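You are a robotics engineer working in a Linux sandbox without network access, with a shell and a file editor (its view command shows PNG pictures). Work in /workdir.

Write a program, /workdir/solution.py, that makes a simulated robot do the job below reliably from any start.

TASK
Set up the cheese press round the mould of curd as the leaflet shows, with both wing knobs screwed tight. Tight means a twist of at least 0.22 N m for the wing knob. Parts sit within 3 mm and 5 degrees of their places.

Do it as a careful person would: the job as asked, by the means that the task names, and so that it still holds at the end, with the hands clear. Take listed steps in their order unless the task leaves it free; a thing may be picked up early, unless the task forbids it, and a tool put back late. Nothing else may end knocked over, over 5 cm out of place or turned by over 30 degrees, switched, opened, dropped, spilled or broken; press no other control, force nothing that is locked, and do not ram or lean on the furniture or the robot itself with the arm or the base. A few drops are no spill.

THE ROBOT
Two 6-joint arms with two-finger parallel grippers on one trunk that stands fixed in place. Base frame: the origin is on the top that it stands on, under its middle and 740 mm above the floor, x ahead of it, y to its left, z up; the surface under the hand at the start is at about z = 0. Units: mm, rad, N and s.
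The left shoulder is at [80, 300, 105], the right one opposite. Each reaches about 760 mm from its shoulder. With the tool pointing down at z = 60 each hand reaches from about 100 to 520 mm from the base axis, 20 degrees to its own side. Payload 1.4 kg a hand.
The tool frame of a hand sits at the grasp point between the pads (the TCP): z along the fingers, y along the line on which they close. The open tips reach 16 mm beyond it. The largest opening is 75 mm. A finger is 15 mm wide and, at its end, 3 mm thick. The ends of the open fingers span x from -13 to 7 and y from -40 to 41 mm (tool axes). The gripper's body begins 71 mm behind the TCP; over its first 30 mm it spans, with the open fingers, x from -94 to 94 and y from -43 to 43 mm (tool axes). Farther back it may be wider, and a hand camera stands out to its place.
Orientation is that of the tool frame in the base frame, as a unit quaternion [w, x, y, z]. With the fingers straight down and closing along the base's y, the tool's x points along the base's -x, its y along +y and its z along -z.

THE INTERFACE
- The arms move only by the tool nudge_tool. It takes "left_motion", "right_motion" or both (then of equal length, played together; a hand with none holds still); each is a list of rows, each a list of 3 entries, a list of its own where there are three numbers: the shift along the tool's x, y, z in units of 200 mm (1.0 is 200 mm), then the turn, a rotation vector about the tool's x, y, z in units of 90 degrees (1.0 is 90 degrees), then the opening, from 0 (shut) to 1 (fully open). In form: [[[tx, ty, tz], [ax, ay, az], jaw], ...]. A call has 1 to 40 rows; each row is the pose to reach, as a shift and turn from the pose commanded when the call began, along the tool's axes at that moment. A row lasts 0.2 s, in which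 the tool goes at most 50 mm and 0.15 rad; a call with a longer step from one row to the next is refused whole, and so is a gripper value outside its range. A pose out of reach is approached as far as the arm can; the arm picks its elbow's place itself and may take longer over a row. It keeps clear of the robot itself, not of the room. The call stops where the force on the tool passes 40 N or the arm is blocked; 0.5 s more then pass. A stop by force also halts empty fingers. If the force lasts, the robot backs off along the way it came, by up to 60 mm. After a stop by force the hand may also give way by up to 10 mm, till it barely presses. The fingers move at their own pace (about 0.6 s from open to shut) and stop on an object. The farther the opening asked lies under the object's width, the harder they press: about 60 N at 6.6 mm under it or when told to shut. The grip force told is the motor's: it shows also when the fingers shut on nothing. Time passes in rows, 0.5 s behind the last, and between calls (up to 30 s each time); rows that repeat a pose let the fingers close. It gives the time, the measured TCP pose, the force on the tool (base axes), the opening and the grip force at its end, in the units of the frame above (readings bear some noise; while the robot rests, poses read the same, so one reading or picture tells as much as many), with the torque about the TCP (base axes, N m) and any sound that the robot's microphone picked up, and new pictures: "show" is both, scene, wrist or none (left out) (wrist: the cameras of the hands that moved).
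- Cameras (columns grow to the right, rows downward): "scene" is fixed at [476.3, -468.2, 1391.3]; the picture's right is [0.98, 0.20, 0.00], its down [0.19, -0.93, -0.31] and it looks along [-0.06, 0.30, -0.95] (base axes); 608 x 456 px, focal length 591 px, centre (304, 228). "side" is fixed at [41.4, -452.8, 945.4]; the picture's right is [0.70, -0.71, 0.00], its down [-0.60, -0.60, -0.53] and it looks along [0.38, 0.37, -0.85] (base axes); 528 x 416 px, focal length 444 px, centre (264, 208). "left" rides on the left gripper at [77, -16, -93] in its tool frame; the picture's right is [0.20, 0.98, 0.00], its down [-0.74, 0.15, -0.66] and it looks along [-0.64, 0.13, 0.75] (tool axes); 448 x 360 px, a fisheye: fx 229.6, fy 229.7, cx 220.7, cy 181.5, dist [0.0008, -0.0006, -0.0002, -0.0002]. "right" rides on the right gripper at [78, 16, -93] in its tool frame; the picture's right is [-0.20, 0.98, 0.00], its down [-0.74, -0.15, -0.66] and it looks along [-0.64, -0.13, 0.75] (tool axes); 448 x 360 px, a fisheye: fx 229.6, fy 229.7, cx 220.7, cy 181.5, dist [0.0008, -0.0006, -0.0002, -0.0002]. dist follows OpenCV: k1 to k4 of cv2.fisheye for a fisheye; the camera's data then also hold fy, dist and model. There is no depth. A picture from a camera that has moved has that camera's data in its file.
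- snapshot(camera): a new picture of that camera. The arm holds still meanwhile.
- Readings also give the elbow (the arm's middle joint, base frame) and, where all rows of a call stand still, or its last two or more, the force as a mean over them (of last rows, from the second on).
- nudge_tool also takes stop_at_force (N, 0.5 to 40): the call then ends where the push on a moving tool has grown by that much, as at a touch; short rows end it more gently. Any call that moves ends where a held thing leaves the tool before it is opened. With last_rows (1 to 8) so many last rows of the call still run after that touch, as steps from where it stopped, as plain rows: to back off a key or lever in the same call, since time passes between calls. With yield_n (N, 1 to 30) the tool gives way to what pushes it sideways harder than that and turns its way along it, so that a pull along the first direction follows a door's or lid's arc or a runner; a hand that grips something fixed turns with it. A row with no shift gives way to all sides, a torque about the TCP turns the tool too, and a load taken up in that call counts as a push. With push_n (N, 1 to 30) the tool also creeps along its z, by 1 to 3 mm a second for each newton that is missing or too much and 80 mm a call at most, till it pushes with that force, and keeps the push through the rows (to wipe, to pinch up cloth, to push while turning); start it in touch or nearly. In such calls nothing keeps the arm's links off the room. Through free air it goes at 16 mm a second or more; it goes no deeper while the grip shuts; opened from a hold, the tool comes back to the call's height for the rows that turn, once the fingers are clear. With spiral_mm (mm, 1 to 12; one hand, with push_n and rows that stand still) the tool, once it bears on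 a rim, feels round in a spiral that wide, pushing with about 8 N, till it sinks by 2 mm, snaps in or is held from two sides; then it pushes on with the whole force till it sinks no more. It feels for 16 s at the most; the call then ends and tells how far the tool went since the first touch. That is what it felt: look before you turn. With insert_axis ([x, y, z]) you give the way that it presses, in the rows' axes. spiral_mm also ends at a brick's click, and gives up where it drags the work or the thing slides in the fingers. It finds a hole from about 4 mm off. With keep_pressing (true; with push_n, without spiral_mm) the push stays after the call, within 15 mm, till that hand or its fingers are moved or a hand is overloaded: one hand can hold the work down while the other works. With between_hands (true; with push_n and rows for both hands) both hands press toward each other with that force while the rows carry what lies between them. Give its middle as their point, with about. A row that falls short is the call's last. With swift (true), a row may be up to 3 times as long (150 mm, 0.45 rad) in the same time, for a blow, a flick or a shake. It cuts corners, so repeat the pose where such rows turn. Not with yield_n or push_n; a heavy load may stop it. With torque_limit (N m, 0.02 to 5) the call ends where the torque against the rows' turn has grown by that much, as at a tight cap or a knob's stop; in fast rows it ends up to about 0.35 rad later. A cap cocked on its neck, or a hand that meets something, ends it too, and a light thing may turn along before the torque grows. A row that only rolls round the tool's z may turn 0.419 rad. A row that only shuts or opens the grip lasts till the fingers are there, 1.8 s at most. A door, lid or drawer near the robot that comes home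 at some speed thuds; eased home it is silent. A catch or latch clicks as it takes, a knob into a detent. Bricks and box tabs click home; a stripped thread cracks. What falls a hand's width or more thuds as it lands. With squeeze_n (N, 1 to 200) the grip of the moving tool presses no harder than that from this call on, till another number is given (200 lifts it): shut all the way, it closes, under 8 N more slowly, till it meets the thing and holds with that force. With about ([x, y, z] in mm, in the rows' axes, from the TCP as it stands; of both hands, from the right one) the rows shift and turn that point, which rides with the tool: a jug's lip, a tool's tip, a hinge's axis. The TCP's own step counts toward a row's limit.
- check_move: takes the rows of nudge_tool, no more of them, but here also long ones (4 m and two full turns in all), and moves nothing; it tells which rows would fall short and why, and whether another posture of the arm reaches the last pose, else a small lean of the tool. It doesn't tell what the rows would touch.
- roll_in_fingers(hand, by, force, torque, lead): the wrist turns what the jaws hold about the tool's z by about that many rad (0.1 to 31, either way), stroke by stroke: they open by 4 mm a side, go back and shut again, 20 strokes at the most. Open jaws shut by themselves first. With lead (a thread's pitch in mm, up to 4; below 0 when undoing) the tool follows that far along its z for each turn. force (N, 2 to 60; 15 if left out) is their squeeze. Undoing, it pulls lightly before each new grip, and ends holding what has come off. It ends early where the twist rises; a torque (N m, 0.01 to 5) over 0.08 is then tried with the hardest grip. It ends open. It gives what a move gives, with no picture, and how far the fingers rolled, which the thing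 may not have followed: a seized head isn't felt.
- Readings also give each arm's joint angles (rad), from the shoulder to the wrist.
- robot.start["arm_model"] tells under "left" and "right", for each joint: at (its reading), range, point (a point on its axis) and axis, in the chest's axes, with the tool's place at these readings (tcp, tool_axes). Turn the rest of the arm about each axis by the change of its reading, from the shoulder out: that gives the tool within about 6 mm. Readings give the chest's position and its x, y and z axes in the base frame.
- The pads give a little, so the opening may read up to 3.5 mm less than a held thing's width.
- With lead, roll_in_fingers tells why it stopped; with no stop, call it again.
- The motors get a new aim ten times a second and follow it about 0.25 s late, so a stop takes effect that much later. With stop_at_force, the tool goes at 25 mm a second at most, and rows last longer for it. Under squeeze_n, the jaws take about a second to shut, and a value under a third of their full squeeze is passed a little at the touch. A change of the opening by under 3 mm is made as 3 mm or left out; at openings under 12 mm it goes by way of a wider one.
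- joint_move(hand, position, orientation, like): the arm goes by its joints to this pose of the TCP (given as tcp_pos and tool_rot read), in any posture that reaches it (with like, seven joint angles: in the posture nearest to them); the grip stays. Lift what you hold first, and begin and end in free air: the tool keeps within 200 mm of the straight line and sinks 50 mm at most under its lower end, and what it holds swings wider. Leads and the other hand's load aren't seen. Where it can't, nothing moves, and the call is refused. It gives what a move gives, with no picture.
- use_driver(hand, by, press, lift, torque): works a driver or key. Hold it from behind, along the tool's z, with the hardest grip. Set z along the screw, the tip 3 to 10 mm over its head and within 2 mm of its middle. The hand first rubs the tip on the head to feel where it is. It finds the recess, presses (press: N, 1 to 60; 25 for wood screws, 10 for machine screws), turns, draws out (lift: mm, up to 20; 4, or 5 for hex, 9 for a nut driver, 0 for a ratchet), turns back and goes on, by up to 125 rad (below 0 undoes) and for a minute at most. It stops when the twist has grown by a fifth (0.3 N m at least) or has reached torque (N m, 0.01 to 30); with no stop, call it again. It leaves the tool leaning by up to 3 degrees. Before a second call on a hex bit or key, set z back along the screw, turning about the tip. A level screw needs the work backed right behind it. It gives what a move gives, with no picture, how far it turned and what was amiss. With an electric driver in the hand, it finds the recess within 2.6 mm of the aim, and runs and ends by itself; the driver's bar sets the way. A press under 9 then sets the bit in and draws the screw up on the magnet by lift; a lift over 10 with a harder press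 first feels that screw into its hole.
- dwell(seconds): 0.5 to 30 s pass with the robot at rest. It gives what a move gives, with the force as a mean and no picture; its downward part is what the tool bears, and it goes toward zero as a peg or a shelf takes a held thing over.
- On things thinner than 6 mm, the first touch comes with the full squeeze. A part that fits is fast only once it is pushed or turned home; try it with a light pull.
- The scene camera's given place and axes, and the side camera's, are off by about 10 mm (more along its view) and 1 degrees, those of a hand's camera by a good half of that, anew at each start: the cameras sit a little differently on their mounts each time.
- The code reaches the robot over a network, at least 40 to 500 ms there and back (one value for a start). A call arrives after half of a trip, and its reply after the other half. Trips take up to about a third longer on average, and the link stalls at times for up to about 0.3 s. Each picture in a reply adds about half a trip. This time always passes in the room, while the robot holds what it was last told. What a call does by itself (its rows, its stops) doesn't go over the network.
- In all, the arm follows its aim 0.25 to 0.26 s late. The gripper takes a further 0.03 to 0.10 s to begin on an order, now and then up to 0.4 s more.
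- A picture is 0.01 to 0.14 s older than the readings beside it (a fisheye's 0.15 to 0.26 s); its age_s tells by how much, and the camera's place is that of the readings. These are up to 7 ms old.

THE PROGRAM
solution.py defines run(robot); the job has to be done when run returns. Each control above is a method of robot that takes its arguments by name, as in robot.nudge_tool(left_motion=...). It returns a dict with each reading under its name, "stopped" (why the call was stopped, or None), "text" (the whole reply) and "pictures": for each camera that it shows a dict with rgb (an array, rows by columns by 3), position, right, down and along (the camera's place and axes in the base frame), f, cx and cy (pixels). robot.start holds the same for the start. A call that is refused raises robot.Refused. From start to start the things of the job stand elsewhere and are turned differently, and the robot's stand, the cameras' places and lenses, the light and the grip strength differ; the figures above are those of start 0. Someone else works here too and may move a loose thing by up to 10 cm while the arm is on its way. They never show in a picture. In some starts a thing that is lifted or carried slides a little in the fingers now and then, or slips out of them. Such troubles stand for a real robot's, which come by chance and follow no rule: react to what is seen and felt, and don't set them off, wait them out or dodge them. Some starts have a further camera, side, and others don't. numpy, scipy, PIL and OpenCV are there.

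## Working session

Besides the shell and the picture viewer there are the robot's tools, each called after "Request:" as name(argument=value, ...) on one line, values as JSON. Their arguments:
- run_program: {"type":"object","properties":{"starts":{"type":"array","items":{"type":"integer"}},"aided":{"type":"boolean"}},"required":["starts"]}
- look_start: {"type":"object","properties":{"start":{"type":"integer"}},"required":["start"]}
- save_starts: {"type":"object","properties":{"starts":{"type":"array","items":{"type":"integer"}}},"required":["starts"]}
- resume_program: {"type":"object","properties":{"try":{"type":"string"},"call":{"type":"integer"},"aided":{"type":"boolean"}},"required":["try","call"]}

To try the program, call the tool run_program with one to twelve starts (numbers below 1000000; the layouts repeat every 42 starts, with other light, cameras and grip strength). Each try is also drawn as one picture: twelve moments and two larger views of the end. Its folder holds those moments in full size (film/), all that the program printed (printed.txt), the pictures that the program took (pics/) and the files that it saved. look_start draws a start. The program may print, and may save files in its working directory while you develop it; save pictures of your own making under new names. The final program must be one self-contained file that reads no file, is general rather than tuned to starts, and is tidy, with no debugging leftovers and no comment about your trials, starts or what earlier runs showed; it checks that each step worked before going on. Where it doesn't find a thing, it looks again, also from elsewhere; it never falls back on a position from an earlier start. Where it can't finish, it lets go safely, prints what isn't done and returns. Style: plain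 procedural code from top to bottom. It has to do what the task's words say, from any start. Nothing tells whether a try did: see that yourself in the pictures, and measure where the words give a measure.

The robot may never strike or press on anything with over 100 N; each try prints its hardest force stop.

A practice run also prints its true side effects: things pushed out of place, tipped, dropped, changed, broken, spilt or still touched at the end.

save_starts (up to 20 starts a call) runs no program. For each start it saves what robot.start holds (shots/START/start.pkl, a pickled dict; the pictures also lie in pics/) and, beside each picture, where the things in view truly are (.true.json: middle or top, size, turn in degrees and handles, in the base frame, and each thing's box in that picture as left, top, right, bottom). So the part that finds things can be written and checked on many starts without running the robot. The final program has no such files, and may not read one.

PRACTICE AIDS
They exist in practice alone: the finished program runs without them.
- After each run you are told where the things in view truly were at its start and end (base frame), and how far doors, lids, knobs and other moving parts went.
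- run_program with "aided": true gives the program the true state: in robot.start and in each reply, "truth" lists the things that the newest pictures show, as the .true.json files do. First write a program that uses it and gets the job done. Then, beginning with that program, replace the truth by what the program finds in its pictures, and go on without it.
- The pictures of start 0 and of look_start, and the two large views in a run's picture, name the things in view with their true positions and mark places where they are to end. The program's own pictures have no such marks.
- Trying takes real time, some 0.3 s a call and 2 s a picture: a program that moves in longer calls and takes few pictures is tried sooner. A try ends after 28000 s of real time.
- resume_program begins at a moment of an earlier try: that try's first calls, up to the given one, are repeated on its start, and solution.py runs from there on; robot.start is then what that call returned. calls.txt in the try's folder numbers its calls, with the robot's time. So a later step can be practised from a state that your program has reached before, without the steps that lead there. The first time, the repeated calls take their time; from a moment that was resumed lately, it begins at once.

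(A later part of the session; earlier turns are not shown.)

```bash
cd /workdir && cat src/f_motion.py src/g_rest.py src/h_look.py
```

```text
# ---------------------------------------------------------------- moving the arms
# The joints are soft and have friction, so each command leads its aim by the friction in the way that the joint is to
# go, by the give under the load and the wanted push, and by a learnt remainder.

STIFFNESS = np.array([80.0, 80, 80, 10, 10, 10]) * 1000
FRICTION = np.array([0.41, 0.34, 0.41, 0.92, 0.67, 0.78]) * DEG
link = Record(robot=None, reply=None)


class Setback(Exception):
    """A step did not work and may be tried again."""


def read_joints(reply, hand):
    w, x, y, z = reply[hand + "_tool_rot"]
    return ik(hand, pose(Rotation.from_quat([x, y, z, w]).as_matrix(), reply[hand + "_tcp_pos"]))


def take_readings(reply):
    link.reply = reply
    for hand in SIDE:
        hand_moved(hand, read_joints(reply, hand))
        set_gap(hand, reply[hand + "_finger_gap"])


def give(hand, q, force, point, torque=(0, 0, 0)):
    """How far the joints' commands must lead for this force and torque (room's axes, N and N mm) at a point of the tool."""
    R = true_pose(hand, q)[:3, :3]
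    force = R.T @ force
    return arm_jacobian(hand, q + arms[hand].errors[:6]).T @ np.r_[force, np.cross(point, force) + R.T @ torque] / STIFFNESS


def friction_lead(hand, q, lean):
    """The lead that overcomes the joints' friction, which grows with the arm's own weight on them, and their sag."""
    _, elbow, knuckle, _, T = arm_points(hand, q + 1e-4 * np.eye(7, 6))
    lift = 2.1 * elbow[:, 2] + 4.0 * knuckle[:, 2] + 93 * T[:, 2, 2]
    drag = (lift[:6] - lift[6]) / 1e-4 / STIFFNESS
    return lean * (FRICTION + np.abs(drag)) + 0.24 * drag


def load_give(hand, q):
    arm = arms[hand]
    if arm.held is None:
        return 0.0
    return give(hand, q, arm.weight * UP, apply(frames[arm.held].T, MODELS[frames[arm.held].kind].middle))


def send(hand, commands, jaws, **options):
    """Plays joint commands as rows; ends with a setback if the robot stops them."""
    arm, rows, last = arms[hand], [], arms[hand].command
    for command, jaw in zip(commands, np.broadcast_to(jaws, len(commands))):
        command = np.clip(command, JOINT_LOW + [0, 0, FOREARM_BEND + 0.1, 0, 0, 0] + 0.01, JOINT_HIGH - 0.01)
        step = inv(fk(hand, last)) @ fk(hand, command)
        n = int(max(norm(step[:3, 3]) / 45, norm(rotvec(step[:3, :3])) / 0.135)) + 1
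        rows += [(last + (command - last) * (k + 1) / n, float(jaw)) for k in range(n)]
        last = command
    for first in range(0, len(rows), 40):
        part, back = rows[first:first + 40], inv(fk(hand, arm.command))
        steps = [back @ fk(hand, command) for command, _ in part]
        motion = [[(step[:3, 3] / 200).tolist(), (rotvec(step[:3, :3]) / (np.pi / 2)).tolist(), jaw] for step, (_, jaw) in zip(steps, part)]
        was = arm.q, arm.command  #D
        take_readings(link.robot.nudge_tool(**{hand + "_motion": motion}, **options))
        dev_move(hand, was, part)  #D
        arm.command, arm.jaw = part[-1]
        if link.reply["stopped"]:
            arm.command = arm.q
            raise Setback(link.reply["stopped"])
        if "short" in link.reply["text"]:
            note("SHORT", link.reply["text"][:600])  #D
            arm.command = arm.q
            raise Setback(f"the {hand} arm fell short")


def drive(hand, qs, leads=0.0, jaws=None, learn=True, **options):
    """Takes the joints through these readings, one a row; `leads` are further leads of the commands, for a push."""
    arm, commands, lean = arms[hand], [], np.zeros(6)
    for before, q in zip([arm.q, *qs], qs):
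        lean = np.clip(lean + (q - before) / (0.2 * DEG), -1, 1)
        commands.append(q + arm.bias + friction_lead(hand, q, lean) + load_give(hand, q))
    send(hand, np.array(commands) + leads, arm.jaw if jaws is None else jaws, **options)
    if learn and np.abs(qs[-1] - arm.q).max() < 3 * DEG:
        arm.bias = np.clip(arm.bias + 0.45 * (qs[-1] - arm.q) * (np.abs(lean) > 0.9), -1.5 * DEG, 1.5 * DEG)


def eased(length, step):
    """Fractions of a way, one a row, that start and end gently."""
    places, at = [], 0.0
    while at < length - 0.05 * step or not places:
        at += min(step, 0.45 * step + 0.8 * at, 0.2 * step + 0.45 * (length - at))
        places.append(min(at / max(length, 1e-6), 1))
    return np.array(places[:-1] + [1.0])


def way_length(A, B):
    return max(norm(A[:3, 3] - B[:3, 3]), 280 * norm(rotvec(A[:3, :3].T @ B[:3, :3])))


def straight(hand, A, B, step):
    qs = joints_for(hand, np.array([blend(A, B, t) for t in eased(way_length(A, B), step)]))
    if joint_room(qs).min() < -0.02:
        raise Setback(f"the {hand} arm can't reach that far")
    return qs


def glide(hand, T, step=12.0, **options):
    """Moves the tool in a straight line, `step` mm a row."""
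    drive(hand, straight(hand, world(hand), T, step), **options)


def settle(hand, T, within, points=np.zeros((1, 3)), tries=3):
    """Corrects the tool till these points of it are as near to their places as asked, and returns how near they are."""
    for attempt in range(tries + 1):
        off = norm((apply(world(hand), points) - apply(T, points)) * [1, 1, 0.4]).max()
        if off < within or attempt == tries:
            return off
        q = straight(hand, T, T, 1)[-1]
        drive(hand, [(arms[hand].q + q) / 2, q])


def stand_off(hand, T, ways):
    """The first pose that the arm can reach of those so far back from T and so far up."""
    poses = np.array([shift(0, 0, up) @ T @ shift(0, 0, -back) for back, up in ways])
    return poses[np.minimum(joint_room(joints_for(hand, poses)), 0.04).argmax()]


def set_jaws(hand, opening, **options):
    send(hand, [arms[hand].command] * 2, opening / 75, **options)


# ---------------------------------------------------------------- paths through free air
# Paths run in stances: the tool's bearing, distance and height from the arm's foot, and how far it has turned, apart from
# the bearing, since the path began.

STANCE_SCALE = np.array([400, 1, 1, 200, 200, 170])
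RANDOM = np.random.default_rng(1)


def bearing_of(hand, T):
    return heading(T[:3, 3] - arm_foot(hand))


def stance_of(hand, T):
    p, now = T[:3, 3] - arm_foot(hand), world(hand)
    turn = rz(-heading(p)) @ T[:3, :3] @ now[:3, :3].T @ rz(bearing_of(hand, now))
    return np.array([heading(p), np.hypot(p[0], p[1]), p[2], *rotvec(turn)])


def stance_poses(hand, stances):
    (bearing, distance, height), now = stances.T[:3], world(hand)
    turn = Rotation.from_rotvec(bearing[:, None] * UP) * Rotation.from_rotvec(stances[:, 3:])
    T = np.tile(np.eye(4), (len(bearing), 1, 1))
    T[:, :3, :3] = turn.as_matrix() @ rz(-bearing_of(hand, now)) @ now[:3, :3]
    T[:, :3, 3] = arm_foot(hand) + np.column_stack([distance * np.cos(bearing), distance * np.sin(bearing), height])
    return T


def plan_path(hand, goal, balls, margin):
    """Grows two trees of stances, from here and from the goal, till they meet. Returns a path that keeps a margin from
    everything, as rows of stance and clearance, or None."""
    ends = np.array([stance_of(hand, world(hand)), stance_of(hand, goal)]) * STANCE_SCALE
    end_room = clearance(hand, joints_for(hand, stance_poses(hand, ends / STANCE_SCALE)), balls)
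    floor = min(ends[:, 2].min() - 5, 130)
    sway = np.array([120, 110, 130, *((10, 25) if arms[hand].held in ("mould", "dish") else (40, 90)), 110])

    def free(points):
        qs = joints_for(hand, stance_poses(hand, points / STANCE_SCALE))
        away = norm(points[:, None] - ends)
        good = (joint_room(qs) > np.minimum(0.05, 0.001 * away.min(1) - 0.03)) & (points[:, 2] > floor)
        if good.any():
            good[good] = clearance(hand, qs[good], balls, limit=margin + 1) > np.minimum(margin, (end_room - 2 + 0.12 * away[good]).min(1))
        return good

    def between(a, b):
        return a + (b - a) * np.linspace(0, 1, int(norm(b - a) / 12) + 2)[:, None]

    def shortened(path):
        for _ in range(40):
            i, j = np.sort(RANDOM.choice(len(path), 2, replace=False))
            leg = between(path[i], path[j])
            if norm(path[j] - path[i]) < 0.97 * norm(np.diff(path[i:j + 1], axis=0)).sum() and free(leg).all():
                path = np.vstack([path[:i], leg, path[j + 1:]])
        qs = joints_for(hand, stance_poses(hand, path / STANCE_SCALE))
        return np.column_stack([path / STANCE_SCALE, clearance(hand, qs, balls)])

    trees, tried = [[ends[:1]], [ends[1:]]], set()
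    for _ in range(40):
        tips = [np.array([branch[-1] for branch in tree]) for tree in trees]
        gaps = norm(tips[0][:, None] - tips[1])
        pairs = [divmod(k, len(tips[1])) for k in np.argsort(gaps.ravel())[:len(tried) + 4].tolist()]
        for i, j in [pair for pair in pairs if pair not in tried][:4]:
            tried.add((i, j))
            bridge = between(tips[0][i], tips[1][j])
            if free(bridge).all():
                return shortened(np.vstack([trees[0][i][:-1], bridge, trees[1][j][-2::-1]]))
        for tree, nodes, others in zip(trees, tips, tips[::-1]):
            aims = np.vstack([nodes[RANDOM.integers(len(nodes), size=16)], others[RANDOM.integers(len(others), size=8)]])
            aims += RANDOM.normal(size=aims.shape) * sway + [0, 0, 40, 0, 0, 0]
            aims[:, 3:5] = np.clip(aims[:, 3:5], ends[:, 3:5].min(0) - 2 * sway[3:5], ends[:, 3:5].max(0) + 2 * sway[3:5])
            roots = norm(aims[:, None] - nodes).argmin(1)
            shoots = nodes[roots, None] + unit(aims - nodes[roots])[:, None] * (12 * np.arange(1, 9)[:, None])
            lengths = free(shoots.reshape(-1, 6)).reshape(len(aims), -1).cumprod(1).sum(1)
            tree += [np.vstack([tree[root], shoot[:n]]) for root, shoot, n in zip(roots, shoots, lengths) if n]
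    return None


def travel(hand, goal, opening=None):
    """Takes the tool to a pose round whatever is in the way, the slower the nearer it passes."""
    arm = arms[hand]
    balls = carried_balls(hand) if opening is None else np.vstack([carried_balls(hand), hand_balls(hand, opening)[:2 * len(FINGER_BALLS)]])
    for margin in (24, 14, 9, 5):
        path = plan_path(hand, goal, balls, margin)
        if path is not None:
            break
    else:
        raise Setback(f"the {hand} arm finds no free way")
    poses = stance_poses(hand, path[:, :6])
    qs = joints_for(hand, poses)
    steps = np.maximum([way_length(A, B) for A, B in zip(poses, poses[1:])], 260 * np.abs(np.diff(qs, axis=0)).max(1))
    speed = np.clip(1.1 * minimum_filter1d(path[1:, 6], 5), 12, 28 if arm.held else 38)
    rows = np.r_[0, np.cumsum(steps / speed + 1e-6)]
    at = eased(rows[-1], 1.0) * rows[-1]
    qs = np.column_stack([np.interp(np.r_[at, at[-1]], rows, q) for q in qs.T])
    arm.bias = arm.bias * np.exp(-norm(qs[-1] - arm.q))
    drive(hand, qs, jaws=None if opening is None else opening / 75, learn=False)


# ---------------------------------------------------------------- how the parts may lie

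def resting(kind, R):
    """The pose of a part that lies on the top turned so, with its middle over the origin."""
    shape = MODELS[kind]
    return pose(R, (*-(R @ shape.middle)[:2] * (abs(R[2, 2]) < 0.9), -(shape.corners @ R[2]).min()))


RESTING = {kind: [resting(kind, np.eye(3))] for kind in MODELS}
for lying in ("spring", "pin", "knob"):
    RESTING[lying].append(resting(lying, rx(np.pi / 2)))


# ---------------------------------------------------------------- looking

SEEN = 0.3
ROUND = ("mould", "follower", "block", "spring", "washer", "pin")


def take_view(camera):
    picture = link.robot.snapshot(camera=camera)["pictures"][camera]
    if camera + " camera" not in frames:
        left, _, right = np.linalg.svd(np.array([picture["right"], picture["down"], picture["along"]]).T)
        put(camera + " camera", pose(left @ right, picture["position"]), (12, 20, 1.2 * DEG, 1.2 * DEG))
    view = make_view(camera + " camera", picture)
    view.picture = picture  #D
    return view


def doubt(name):
    """The standard error of a thing's own place."""
    block = frames[name].block
    return np.sqrt(belief.cov[block[:3], block[:3]].max())


def shaken(name, mm):
    """Allows for a thing having shifted by about that much on what it stands on."""
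    shape = MODELS[frames[name].kind]
    upright = abs(world(name)[2, 2]) > 0.9
    loosen(name, mm, 0.1 * mm, 0.0, 0.0 if frames[name].kind in ROUND and upright else min(mm / shape.radius, 0.2))


def slid(name, mm):
    """Allows for a held thing having slid and swivelled between the pads."""
    frame = frames[name]
    swivel = min(mm * 1.2 * DEG, 8 * DEG)
    back = inv(frame.T)
    turn = np.vstack([np.cross(back[:3, 3], back[:3, :3].T).T, back[:3, :3]])
    ways = np.hstack([np.vstack([back[:3, :3], np.zeros((3, 3))]) * [mm, 0.2 * mm, mm], turn * [0.4 * swivel, swivel, 0.4 * swivel]])
    if frame.kind in ROUND:
        ways[5] = 0
    belief.cov[np.ix_(frame.block, frame.block)] += ways @ ways.T


def shown(view, name):
    """Whether enough of a thing is in the view to judge it."""
    shape = MODELS[frames[name].kind]
    size = shape.radius * view.f / norm(apply(world(name), shape.middle) - world(view.camera)[:3, 3])
    return size > 5 and len(outline(view, name).points) > max(12, 1.0 * min(size, 60))


def match_among(view, name, guesses):
    """Fits a thing from the likeliest of several poses, of which the first is favoured, and keeps the best fit."""
    frame, rated = frames[name], []
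    for k, T in enumerate(guesses):
        frame.T = inv(world(frame.parent)) @ T
        edges = outline(view, name, 1.5)
        if len(edges.points) >= 6:
            pixels, normals, _, weights = linearise(edges)
            rated.append((map_scores(view, pixels, normals, weights) + (k == 0), k))
    frame.T = inv(world(frame.parent)) @ guesses[0]
    before, best = remember(), (0.0, remember())
    for _, k in sorted(rated, reverse=True)[:5]:
        frame.T = inv(world(frame.parent)) @ guesses[k]
        best = max(best, (match(view, [name]) + 0.04 * (k == 0), remember()), key=lambda item: item[0])
        restore(before)
    restore(best[1])


def look(camera, *wanted, guesses=None):
    """Takes a picture and corrects the filter by it. Returns how well each thing that should show agrees with it.
    `guesses` are motions, in the room's axes, that the first wanted thing may have made."""
    view = take_view(camera)
    unsure = wanted[0] if guesses is not None else None
    if unsure:
        guesses = inv(world(frames[unsure].parent)) @ guesses @ world(unsure)
    eye = world(view.camera)[:3, 3]
    for name in things():
        shaken(name, 0.1)
    if camera in SIDE and arms[camera].gap > 30 and not arms[camera].held and doubt(view.camera) > 0.35:
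        match(view, fingers(camera), SEEN)
    held = [arm.held for arm in arms.values() if arm.held]
    if camera in SIDE and arms[camera].held:
        match(view, [arms[camera].held], SEEN)
    around = sorted(things(), key=lambda name: norm(apply(world(name), MODELS[frames[name].kind].middle) - eye) - 2 * MODELS[frames[name].kind].radius)
    around = [name for name in around if name != "leaflet" and shown(view, name)]
    around = [name for k, name in enumerate(around) if k < 9 or name in wanted]
    around = [name for name in around if name != unsure]
    known = [name for name in around if doubt(name) < 1.6] or around
    before = remember()
    match(view, known)
    if min([agreement(outline(view, name)) for name in known], default=1) < SEEN:
        known = [name for name in known if agreement(outline(view, name)) >= SEEN]
        restore(before)
        match(view, known)
    for name in around:
        if name not in known or doubt(name) > 1:
            match(view, [name], SEEN + 0.05)
    if unsure:
        match_among(view, unsure, world(frames[unsure].parent) @ guesses)
        around.append(unsure)
    for hand in SIDE:
        if hand != camera and norm(world(hand)[:3, 3] - eye) < 420:
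            match(view, fingers(hand) + [name for name in held if name == arms[hand].held], SEEN)
    found = {name: agreement(outline(view, name)) for name in around + [name for name in held if shown(view, name)]}
    trace_view(view, found, wanted)  #D
    return found


PARKED = {hand: pose(rz(65 * DEG * side), arm_foot(hand)) @ pose(ry(-20 * DEG) @ DOWN, (230, 0, 240)) for hand, side in SIDE.items()}


def park(hand):
    if way_length(world(hand), PARKED[hand]) > 40:
        travel(hand, PARKED[hand])


def room_beside(hand, qs, other_poses):
    """The clearance of these joint readings, with the other tool where it is and at each of the given poses."""
    other, balls = arms[OTHER[hand]], carried_balls(hand, 75)
    room, now = clearance(hand, qs, balls, limit=60), other.q
    for T in other_poses:
        other.q = joints_for(OTHER[hand], T)
        locate_hand(OTHER[hand])
        room = np.minimum(room, clearance(hand, qs, balls[:1], things(), limit=60))
    other.q = now
    locate_hand(OTHER[hand])
    return room


def viewpoints(hand, points, distance, steepness, across=None, other_poses=()):
    """Tool poses from which the hand's camera sees the points, the best first: near to the given distance and
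    steepness, and if possible square to the direction `across`."""
    random, n, target = np.random.default_rng(2), 4000, np.mean(points, 0)
    bearing = heading(target - arm_foot(hand)) + random.uniform(-1.7, 1.7, n)
    steep, far = np.clip(steepness + random.normal(size=n) * 0.3, 0.1, 1.5), distance * np.exp(random.uniform(-0.1, 0.8, n))
    ray = np.column_stack([np.cos(bearing) * np.cos(steep), np.sin(bearing) * np.cos(steep), -np.sin(steep)])
    angles = np.column_stack([bearing + np.pi / 2, np.pi / 2 + steep, random.normal(size=n) * 0.6, -random.uniform(15, 27, n) * DEG])
    R = Rotation.from_euler("ZXZ", angles[:, :3]).as_matrix() @ Rotation.from_euler("x", angles[:, 3:]).as_matrix()
    T = np.tile(np.eye(4), (n, 1, 1))
    T[:, :3, :3], T[:, :3, 3] = R, target - ray * far[:, None]
    T = T @ inv(frames[hand + " camera"].T)
    qs = joints_for(hand, T)
    cost = 2 * np.log(far / distance) + (steep - steepness) ** 2 + 0.15 * angles[:, 2] ** 2
    if across is not None:
        cost += 2.5 * (np.cos(bearing - heading(across))) ** 2
    best = [k for k in np.argsort(cost) if joint_room(qs[k]) > 0.12 and T[k, 2, 3] > 70 and abs(T[k, 2, 1]) < 0.85][:150]
    best = [k for k, room in zip(best, room_beside(hand, qs[best], other_poses) if best else []) if room > 32][:40]
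    own = [hand] + fingers(hand)
    for k in best:
        cost[k] += 4 * hidden(target - ray[k] * far[k], np.array(points), own, [OTHER[hand]]).mean()
    return [T[k] for k in sorted(best, key=lambda k: cost[k])]


def go_and_see(hand, points, distance, steepness, across=None, other_poses=()):
    """Takes the hand to where its camera sees the points; tells whether there is such a place."""
    for T in viewpoints(hand, points, distance, steepness, across, other_poses)[:3]:
        try:
            travel(hand, T, 75)
            return True
        except Setback:
            continue
    return False
```

```bash
cd /workdir && cat src/i_grasp.py src/j_steps.py
```

```text
# ---------------------------------------------------------------- grasps

WEIGHT = dict(dish=1.0, mould=3.0, follower=0.8, block=0.4, wooden_bar=0.9, metal_bar=1.6, spring=0.2, washer=0.0, knob=0.15, pin=0.1)
LIFT = dict(pin=40.0)
SPREAD = 18.0


def grasp(point, depth, tilt, width, turn=0, roll=0, cost=0.0):
    """The tool's pose on a part, with angles in degrees: the pads' middle line meets the point `depth` from the tips."""
    R = rz(turn * DEG) @ rx(roll * DEG) @ ry(-tilt * DEG) @ DOWN
    return Record(T=pose(R, np.array(point, float) - R @ [-0.42 * depth, 0, 16 - 0.9 * depth]), width=width,
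                  cost=cost + 0.3 * (abs(tilt * DEG) - 0.3) ** 2)


def turns(count):
    return np.array([pose(rz(2 * np.pi * k / count)) for k in range(count)])


def bar_grasps(width, height, reach):
    """Grasps of a bar by its edges, deep or shallow, and by its faces."""
    places, tilts = range(-60, 61, 12), [*range(-30, 30, 15), *range(28, 80, 6)]
    return ([grasp((x, 0, z), depth, t, width, cost=(x / reach) ** 2 + extra) for x in places for t in tilts
             for z, depth, extra in ((max(height - 5.5, 5), 7.5, 0), (height - 2.5, 6, 1))]
            + [grasp((x, side * (width / 2 - 9), height / 2), 10, t, height, 0, -90 * side, (x / 90) ** 2)
               for x in places for t in range(-30, 46, 15) for side in (1, -1)])


STEEP, SLANTED = (-15, 0, 10, 20, 28, 35, 42, 48), (0, 10, 20, 28, 35, 42, 46, 50, 54, 60, 66, 72, 80, 90, 105, 120)
GRASPS = dict(
    dish=[grasp(rz(a * DEG) @ (3 * np.tan((t - 20) * DEG), side * 58, 17), 5, t, 3, a) for t in STEEP for side in (1, -1)
          for a in range(0, 360, 15) if abs(wrap(a - 90 * (1 + side), 360)) > 40],
    mould=[grasp((8 * np.tan((t - 20) * DEG), side * 43, 63), 8, t, 4.5) for t in STEEP for side in (1, -1)],
    follower=[grasp((0, 0, z), 8, t, 42.5, cost=0.05 * (z - 28)) for t in STEEP + (54,) for z in (28, 32)],
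    block=[grasp((0, 0, 16), 8, t, 56) for t in STEEP + (54,)],
    wooden_bar=bar_grasps(2 * D["wy"], D["wh"], 45),
    metal_bar=bar_grasps(2 * D["my"], D["mz"], 35),
    spring=[grasp((0, 0, 25), depth, t, 21, cost=0.06 * (9 - depth)) for t in SLANTED for depth in (9, 5)],
    washer=[grasp((0, 0, 2.3), 5, t, 26.5) for t in SLANTED[:12]],
    knob=[grasp((0, 0, 17), depth, t, 48, 90, cost=0.08 * (8 - depth)) for t in SLANTED + (-75, -90, -105, -120) for depth in (8, 4.5)],
    pin=[grasp((0, 0, 76), 7, t, 17) for t in SLANTED],
)
SYMMETRY = dict(dish=turns(1), mould=turns(24), follower=turns(24), block=turns(24), wooden_bar=turns(2), metal_bar=turns(2),
                spring=np.concatenate([turns(24), shift(0, 0, D["sh"]) @ pose(rx(np.pi)) @ turns(24)]), washer=turns(24),
                knob=turns(2), pin=turns(24))


def opening_for(width):
    return min(width + (SPREAD if width > 4 else 14), 75)


def strain(hand, tools, widths, spread, ignore=(), extra=(), bold=False):
    """A cost for each series of tool poses (shape n, k, 4, 4) by how near it comes to things and to the joints' ends."""
    qs = joints_for(hand, tools)
    room = joint_room(qs).min(1)
    within = (room > (0.0 if bold else 0.05)) & (tools[:, 0, 2, 3] > 5)
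    tight = 0.1 / np.maximum(room, 0.03)
    cost = np.where(within, tight + 0.5 * tight ** 3 + 0.12 * ((qs[:, 0, 4] - np.pi / 2) ** 2 + qs[:, 0, 5] ** 2), np.inf)
    for T in arms[hand].mishaps:
        cost += 3 * np.exp(-(norm(tools[:, 0, :3, 3] - T[:3, 3]) / 60) ** 2 - ((tools[:, 0, :3, :3] - T[:3, :3]) ** 2).sum((1, 2)) / 0.25)
    for width in set(widths):
        good = np.flatnonzero(within & (widths == width))
        if len(good):
            balls = wary_balls(hand, opening_for(width) + spread)
            near = clearance(hand, qs[good].reshape(-1, 6), balls, ignore, extra, False, 12).reshape(len(good), -1).min(1)
            cost[good] += np.where(near > (-2 if bold else 1), 3 / np.maximum(near, 1) + 3 * np.maximum(1 - near, 0), np.inf)
    return cost


def pick_costs(hand, name, where):
    """For each grasp of a part that lies at `where`: the cost of taking it so, and the best of the part's symmetries."""
    kind = frames[name].kind
    grasps, symmetry = GRASPS[kind], SYMMETRY[kind]
    at = (where @ symmetry[None] @ np.array([g.T for g in grasps])[:, None]).reshape(-1, 4, 4)
    widths = np.repeat([g.width for g in grasps], len(symmetry))
    costs = 6 * at[:, 2, 1] ** 2 * (kind in ROUND)
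    good = (costs < 1) & (at[:, 2, 2] < 0.2) & (joint_room(joints_for(hand, shift(0, 0, LIFT.get(kind, 30)) @ at)) > 0.04)
    tools = np.stack([at[good] @ shift(0, 0, -back) for back in (0, 22, 60)], 1)
    costs[good] += strain(hand, tools, widths[good], 0, [name], [(kind, where)])
    costs = np.where(good, costs, np.inf).reshape(len(grasps), -1)
    return costs.min(1), costs.argmin(1)


def place_costs(hand, name, seat, held_at, widths, bold=False):
    """For each tool pose on the part: the cost of putting the part in its seat so, the best way round, and the drop."""
    parts = np.array([seat_pose(seat, way) for way in seat.ways])
    at, widths = (parts[None] @ held_at[:, None]).reshape(-1, 4, 4), np.repeat(widths, len(parts))
    rise = seat.entry() - seat.height()
    costs = strain(hand, np.stack([shift(0, 0, rise + up) @ at for up in (0, 20)], 1), widths, -10, [name], bold=bold)
    costs += np.tile(seat.way_costs, len(held_at))
    drops, lowest = np.zeros(len(at)), np.full(len(at), np.inf)
    for drop in seat.drops:
        todo = np.flatnonzero(np.isfinite(costs) & (lowest > 0.8 + 0.05 * drop))
        low = shift(0, 0, drop) @ at[todo]
        tools = np.stack([low, shift(0, 0, (rise - drop) / 2) @ low, low @ shift(0, 0, -20), low @ shift(0, 0, -45)], 1)
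        cost = strain(hand, tools, widths[todo], -6, [name], bold=bold) + 0.05 * drop
        better = todo[cost < lowest[todo]]
        lowest[better], drops[better] = cost[cost < lowest[todo]], drop
    costs, drops = (costs + lowest).reshape(len(held_at), -1) / 2, drops.reshape(len(held_at), -1)
    return costs.min(1), costs.argmin(1), drops[np.arange(len(held_at)), costs.argmin(1)]


def free_spots(name):
    """Places on the top, the handiest first, where a part could be set down clear of everything."""
    grid = np.array([(x, y, 5.0) for x in range(170, 480, 25) for y in range(-450, 451, 25)])
    room = np.min([solid_distance(solid, grid) for solid in FIXTURES], 0)
    for other in set(things()) - {name}:
        for solid in MODELS[frames[other].kind].solids:
            room = np.minimum(room, np.min([solid_distance(solid, apply(inv(world(other)), grid + UP * z)) for z in (0, 12)], 0))
    room -= MODELS[frames[name].kind].radius
    cost = np.where(room > 20, norm(grid[:, :2] - (250, 0)) / 300 - np.minimum(room, 90) / 60, np.inf)
    spots = []
    while np.isfinite(cost.min()) and len(spots) < 7:
        spots.append(grid[cost.argmin(), :2])
        cost[norm(grid[:, :2] - spots[-1]) < 90] = np.inf
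    return spots


def stopovers(name):
    """Batches of poses in which a part may be set down to be taken anew: first high on the press, then on the top."""
    kind = frames[name].kind
    support = dict(wooden_bar="block", spring="wooden_bar", metal_bar="wooden_bar").get(kind)
    if support:
        top = apply(world(support), MODELS[support].middle * [1, 1, 2])
        angles = [0] if kind == "spring" else np.array([25, 40, 55, 125, 140, 155]) * DEG
        yield [pose(rz(heading(world("base")[:3, 0]) + a), top) for a in angles]
    for spot in free_spots(name):
        yield [shift(*spot, 0) @ turn @ rest for rest in RESTING[kind] for turn in turns(1 if kind in ROUND and rest[2, 2] > 0.9 else 8)
               if kind != "pin" or rest[2, 2] < 0.9]


def plan_transfer(name, seat):
    """Chooses the hand and the grasp that take a part to its seat, or else to a spot from where other grasps will."""
    kind, hands = frames[name].kind, list(SIDE)
    grasps = GRASPS[kind]
    own, widths, tools = np.array([g.cost for g in grasps]), np.array([g.width for g in grasps]), np.array([g.T for g in grasps])
    seating = np.concatenate([place_costs(hand, name, seat, tools, widths)[0] + own for hand in hands])
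    stops, costs, symmetries = [], [], []
    for count, batch in enumerate(itertools.chain([[world(name)]], stopovers(name))):
        for where in batch:
            found = [pick_costs(hand, name, where) for hand in hands]
            stops.append(where)
            costs.append(np.concatenate([cost for cost, _ in found]))
            symmetries.append(np.concatenate([symmetry for _, symmetry in found]))
        table = np.array(costs)
        onward = np.tile(seating, (len(stops) + 1, 1))
        for _ in range(2):
            to_go = (table + onward.min(0)).min(1)
            onward[1:] = 0.5 * table + np.tile(own, 2) + 2 + to_go[:, None]
            onward[1] = np.inf
        stop, choice = divmod((table[0] + onward).argmin(), len(seating))
        cost = table[0, choice] + onward[stop, choice]
        if cost < 4.5 + 2 * min(count, 1) + 0.7 * count:
            break
    return Record(hand=hands[choice // len(grasps)], grasp=grasps[choice % len(grasps)], symmetry=SYMMETRY[kind][symmetries[0][choice]],
                  cost=cost, spot=stops[stop - 1] @ SYMMETRY[kind][symmetries[stop - 1][choice]] if stop else None)


# ---------------------------------------------------------------- taking a part

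def rest_at(name, T, mm, parent=None, height=0.3, lean=0.2 * DEG):
    put(name, T, (0, height, lean, 0), parent, frames[name].kind if name in frames else name.split()[0])
    shaken(name, mm)


def sight(hand, name):
    if look(hand, name).get(name, 0) < SEEN:
        raise Setback(f"the {name} isn't where it was")


def pick(name, plan):
    hand, grip, arm = plan.hand, plan.grasp, arms[plan.hand]
    leaning = 0.1 < abs(world(name)[2, 1]) < 0.9
    rest_at(name, world(name) @ plan.symmetry, 3, None, *((1.5, 2 * DEG) if leaning else ()))
    expected = world(name)

    def tool(back):
        return world(name) @ grip.T @ shift(0, 0, -back)

    standoffs = np.array([shift(0, 0, up) @ tool(back) for back, up in ((85, 25), (80, 0), (60, 0))])
    qs = joints_for(hand, standoffs)
    good = joint_room(qs) > 0.05
    good[good] = clearance(hand, qs[good], hand_balls(hand, 75)) > 15
    travel(hand, standoffs[np.r_[good[:-1], True].argmax()], max(opening_for(grip.width), 50))
    sight(hand, name)
    if way_length(expected, world(name)) > 40:
        raise Setback(f"the {name} has moved")
    glide(hand, tool(28), 20, jaws=opening_for(grip.width) / 75)
    sight(hand, name)
    glide(hand, tool(12), 8)
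    settle(hand, tool(12), 1.5, tries=2)
    glide(hand, tool(0), 6)
    settle(hand, tool(0), 1.0, tries=2)
    set_jaws(hand, 0)
    if arm.gap > grip.width + 3:
        set_jaws(hand, opening_for(grip.width))
        glide(hand, shift(0, 0, 2.5) @ world(hand), 2)
        set_jaws(hand, 0)
    note("closed", name, round(arm.gap, 1), (inv(grip.T) @ inv(world(name)) @ world(hand))[:3, 3])  #D
    if abs(arm.gap - grip.width + 1) > 4:
        let_go(hand, opening_for(grip.width))
        shaken(name, 6)
        raise Setback(f"the fingers didn't close on the {name}")
    grasped = inv(world(name)) @ world(hand)
    across = grip.T[:3, 1]
    grasped[:3, :3] = turn_onto(grasped[:3, 1], across) @ grasped[:3, :3]
    grasped[:3, 3] -= across * (across @ (grasped[:3, 3] - grip.T[:3, 3]))
    put(name, world(hand) @ inv(grasped), (0.2, 0.2, 0, 0), hand)
    slid(name, 2.0)
    arm.held, arm.weight, arm.held_gap, arm.width = name, WEIGHT[frames[name].kind], arm.gap, grip.width
    glide(hand, shift(0, 0, LIFT.get(frames[name].kind, 30)) @ world(hand), 8)
    note("lifted", name, round(arm.gap, 1), "bias", arm.bias / DEG)  #D
    check_hold(hand)


def check_hold(hand):
    arm = arms[hand]
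    if arm.gap < arm.held_gap - 2.5 - 0.05 * arm.held_gap or arm.gap < 0.5:
        raise Setback(f"the {arm.held} has slipped out")


def let_go(hand, opening, parent=None):
    """Opens the fingers and draws them back."""
    arm, name = arms[hand], arms[hand].held
    if name:
        rest_at(name, world(name), 1.5, parent, 1.5, 1 * DEG)
        arm.held = None
        drive(hand, [arm.q], learn=False)
    set_jaws(hand, opening)
    glide(hand, stand_off(hand, world(hand), [(45, 0), (32, 0), (28, 10), (15, 20), (0, 22), (12, 0)]), 14)


# ---------------------------------------------------------------- putting a part in its seat

def seat_pose(seat, way, height=None):
    """The part's pose over its seat, upright and turned the given way, with its foot at that height."""
    guide = world(seat.guide)
    place = apply(guide, np.array([seat.x, 0, seat.guide_z]))
    return pose(rz(heading(guide[:3, 0])), (*place[:2], seat.height() if height is None else height)) @ way


def make_seat(kind, guide, guide_z, support, support_z, x=0.0, drops=(0,)):
    """A seat: the part goes in at the height `guide_z` of its guide and comes to rest at `support_z` on its support."""
    ways, costs = turns(2 if kind in ("dish", "wooden_bar", "metal_bar") else 24), 0.0
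    if kind == "dish":
        outward = -(world(guide) @ ways)[:, 0, 1]
        costs = np.where(outward > 0.5, np.inf, 0)
    leans = dict(washer=(0, 6, 12, 17), spring=(0, 3)).get(kind, (0,))
    return Record(guide=guide, guide_z=guide_z, x=x, drops=drops,
                  ways=np.array([way @ pose(ry(-lean * DEG)) for lean in leans for way in ways]),
                  way_costs=np.concatenate([costs + np.full(len(ways), 0.12 * lean) for lean in leans]),
                  entry=lambda: world(guide)[2, 3] + guide_z, height=lambda: world(support)[2, 3] + support_z)


def lower_into(hand, name, seat, enter):
    """Brings the held part over its seat, lines it up by sight, and lowers it into the mouth. Returns the tool's pose for
    each height of the part, and the height over the seat at which the part is to be let go."""
    arm, other, kind = arms[hand], OTHER[hand], frames[name].kind
    slid(name, 1.0)
    look(hand, name)
    cost, way, drop = (v[0] for v in place_costs(hand, name, seat, inv(frames[name].T)[None], [arm.width], True))
    note("place", name, "cost", round(cost, 2), "drop", drop)  #D
    if not np.isfinite(cost):
        raise Setback(f"the {name} can't be put in as it is held")

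    def tool(height):
        return seat_pose(seat, seat.ways[way], height) @ inv(frames[name].T)

    def holes():
        return apply(frames[name].T, np.array([[-ROD_X, 0, 0], [ROD_X, 0, 0]]) if kind.endswith("bar") else np.zeros((1, 3)))

    travel(hand, tool(seat.entry() + 20))
    check_hold(hand)
    slid(name, 2.0)
    look(hand, name)
    cameras = [hand]
    for attempt in range(4):
        if attempt == 1:
            mouths = apply(tool(seat.entry()), holes())
            targets = [mouth + [x, y, 6] for mouth in mouths for x, y in ((-16, 0), (16, 0), (0, -16), (0, 16))]
            if go_and_see(other, targets, 200, 0.5, mouths.mean(0) - world(hand + " camera")[:3, 3], [tool(seat.entry()), tool(seat.height() + drop)]):
                cameras = [other, hand]
        glide(hand, tool(seat.entry() + 10), 8)
        for _ in range(4):
            seen = [look(camera, name, seat.guide) for camera in cameras][-1]
            off = settle(hand, tool(seat.entry() + 6), 2.5, holes(), tries=0)
            settle(hand, tool(seat.entry() + 6), 0.6, holes())
            note("lined up", round(off, 1), (apply(world(hand), holes()) - apply(tool(seat.entry()), holes())).round(1).tolist()); dev_rel(name)  #D
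            if off < 2.5:
                break
        check_hold(hand)
        if enter(hand, name, tool, holes(), seat):
            return tool, drop
        glide(hand, tool(seat.entry() + 12), 6)
        slid(name, 2.0)
        shaken("base", 1.5)
        lose_posture(hand)
    raise Setback(f"the {name} doesn't go in")


def feel_in(hand, name, tool, holes, seat, radii=(2.0, 3.5, 5.0, 6.5)):
    """Lowers the part on to the mouth of its seat and, if it stays there, rubs it round till it sinks in."""
    arm, entry = arms[hand], seat.entry()
    depth = min(8.0, entry - seat.height())

    def sunk():
        note("sunk", (apply(world(hand), holes) - apply(tool(entry), holes)).round(1).tolist(), link.reply[hand + "_contact_force"])  #D
        return (apply(tool(entry), holes) - apply(world(hand), holes))[:, 2]

    glide(hand, tool(entry + 2), 3)
    settle(hand, tool(entry + 2), 0.6, holes, tries=2)
    glide(hand, tool(entry - max(depth, 6)), 2.5, learn=False)
    depths = first = sunk()
    for radius in (*radii, None):
        if depths.min() > 0.55 * depth or (depths - first).min() > 4.5:
            return True
        steps = np.arange(20)
        sway = (radius or 0) * np.minimum(1, np.minimum(steps + 1, 19 - steps) / 4) * np.exp(1j * steps * np.pi / 4)
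        press = give(hand, arm.q, -1.5 * UP, holes[depths.argmin()])
        if np.ptp(depths) > 4.5:
            pivot = apply(world(hand), holes[depths.argmax()])
            level = shift(*(pivot - apply(tool(entry - 3), holes[depths.argmax()]))[:2], 0) @ tool(entry - 3)
            path = [about(pivot, 0.6 * off.imag / ROD_X) @ level for off in sway]
        else:
            path = [shift(off.real, off.imag, 0) @ tool(entry - 3) for off in sway]
        if radius:
            drive(hand, joints_for(hand, np.array(path)), press, learn=False)
            depths = sunk()
    return False


def slide_down(hand, name, tool, goal):
    """Lowers a part along its guide, giving way sideways. Where it sticks, it is eased up and rocked on down."""
    def level(height, rock=0.0):
        ideal, now = tool(height) @ frames[name].T, world(name)
        turn = rz(rotvec(now[:3, :3] @ ideal[:3, :3].T)[2])
        return pose(turn @ ideal[:3, :3] @ ry(rock), (*now[:2, 3], height)) @ inv(frames[name].T)

    stuck = 0
    while world(name)[2, 3] > goal + 4 and stuck < 5:
        height = world(name)[2, 3]
        aim = max(goal, height - 14)
        glide(hand, level(aim), 5, learn=False)
        note("down", round(world(name)[2, 3] - aim, 1), "lean", round(angle_between(world(name)[:3, 2], (tool(0) @ frames[name].T)[:3, 2]) / DEG, 1), link.reply[hand + "_contact_force"])  #D
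        if world(name)[2, 3] > max(aim + 0.55 * (height - aim), goal + 4):
            stuck += 1
            slid(name, 1.5)
            look(hand, name)
            height = world(name)[2, 3] + 3
            glide(hand, level(height), 3, learn=False)
            rocking = [level(max(goal, height - 1.3 * k), 2 * DEG * np.sin(k * np.pi / 2)) for k in range(1, 13)]
            drive(hand, joints_for(hand, np.array(rocking)), learn=False)
    return level


def check_seat(camera, name, seat):
    """Looks how a part has come to rest. If it is in its seat, it is taken to be exactly as high as that."""
    middle, bar = world(name)[:3, 3], name.endswith("bar")
    guesses = [shift(*middle + up * UP) @ pose(rot(world(name)[:3, 1] * lean * DEG)) @ shift(*-middle)
               for up in np.arange(0, seat.entry() - seat.height() + 5, 4) for lean in ((0, -3, 3, -6, 6) if bar else (0,))]
    seen = look(camera, name, guesses=np.array(guesses))[name]
    high, lean = world(name)[2, 3] - seat.height(), angle_between(world(name)[:3, 2], UP)
    note("placed", name, "seen", round(seen, 2), (inv(world("base")) @ world(name))[:3, 3], "high", round(high, 1), "lean", round(lean / DEG, 1))  #D
    if high > 3 or lean > 4 * DEG:
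        return False
    rest_at(name, pose(rz(heading(world(name)[:3, 0])), (*world(name)[:2, 3], seat.height())), 0.6, "base")
    return True


def place(hand, name, seat):
    arm = arms[hand]
    tool, drop = lower_into(hand, name, seat, feel_in)
    level = slide_down(hand, name, tool, seat.height() + drop + 2)
    if seat.guide_z < D["rodtop"] and name != "pin":
        centre = apply(world("base"), seat.height() * UP) - seat_pose(seat, np.eye(4))[:3, 3]
        centred = shift(*centre[:2] * min(1, 1.5 / (norm(centre[:2]) + 1e-6)), 0) @ tool(seat.height() + drop + 2)
        settle(hand, centred, 0.5, frames[name].T[None, :3, 3], tries=2)
    arm.weight *= 0.5
    glide(hand, level(seat.height() + drop - 2 * (drop == 0)), 2, learn=False)
    note("seated", (world(hand) - tool(seat.height()))[:3, 3], link.reply[hand + "_contact_force"])  #D
    yaw = heading((world(name) @ inv(seat_pose(seat, np.eye(4))))[:3, 0])
    let_go(hand, opening_for(arm.width) - 6, "base")
    rest_at(name, seat_pose(seat, pose(rz(yaw))), 1.5, "base", 1.5, 1 * DEG)
    shaken("base", 1.0)
    if not check_seat(hand, name, seat):
        note("NOT SEATED")  #D


def set_down(hand, name, where):
    def tool(up):
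        return shift(0, 0, up) @ where @ inv(frames[name].T)

    look(hand, name)
    travel(hand, tool(30))
    check_hold(hand)
    look(hand, name)
    glide(hand, tool(6), 8)
    settle(hand, tool(5), 1.5, tries=1)
    glide(hand, tool(-1), 3, learn=False)
    let_go(hand, opening_for(arms[hand].width))
    rest_at(name, where, 4)


def fetch(name, seat):
    """Takes a part with a grasp that suits its seat, if need be after setting it down elsewhere; returns the hand."""
    for _ in range(3):
        plan = plan_transfer(name, seat)
        note("plan", name, plan.hand, "cost", round(plan.cost, 2), "tilt", round(np.degrees(np.arccos(-plan.grasp.T[2, 2]))), plan.grasp.T[:3, 3], None if plan.spot is None else plan.spot[:3, 2:].T)  #D
        if not np.isfinite(plan.cost):
            raise Setback(f"there is no way to take the {name}")
        park(OTHER[plan.hand])
        pick(name, plan)
        if plan.spot is None:
            return plan.hand
        set_down(plan.hand, name, plan.spot)
    raise Setback(f"no grasp of the {name} suits its seat")
```

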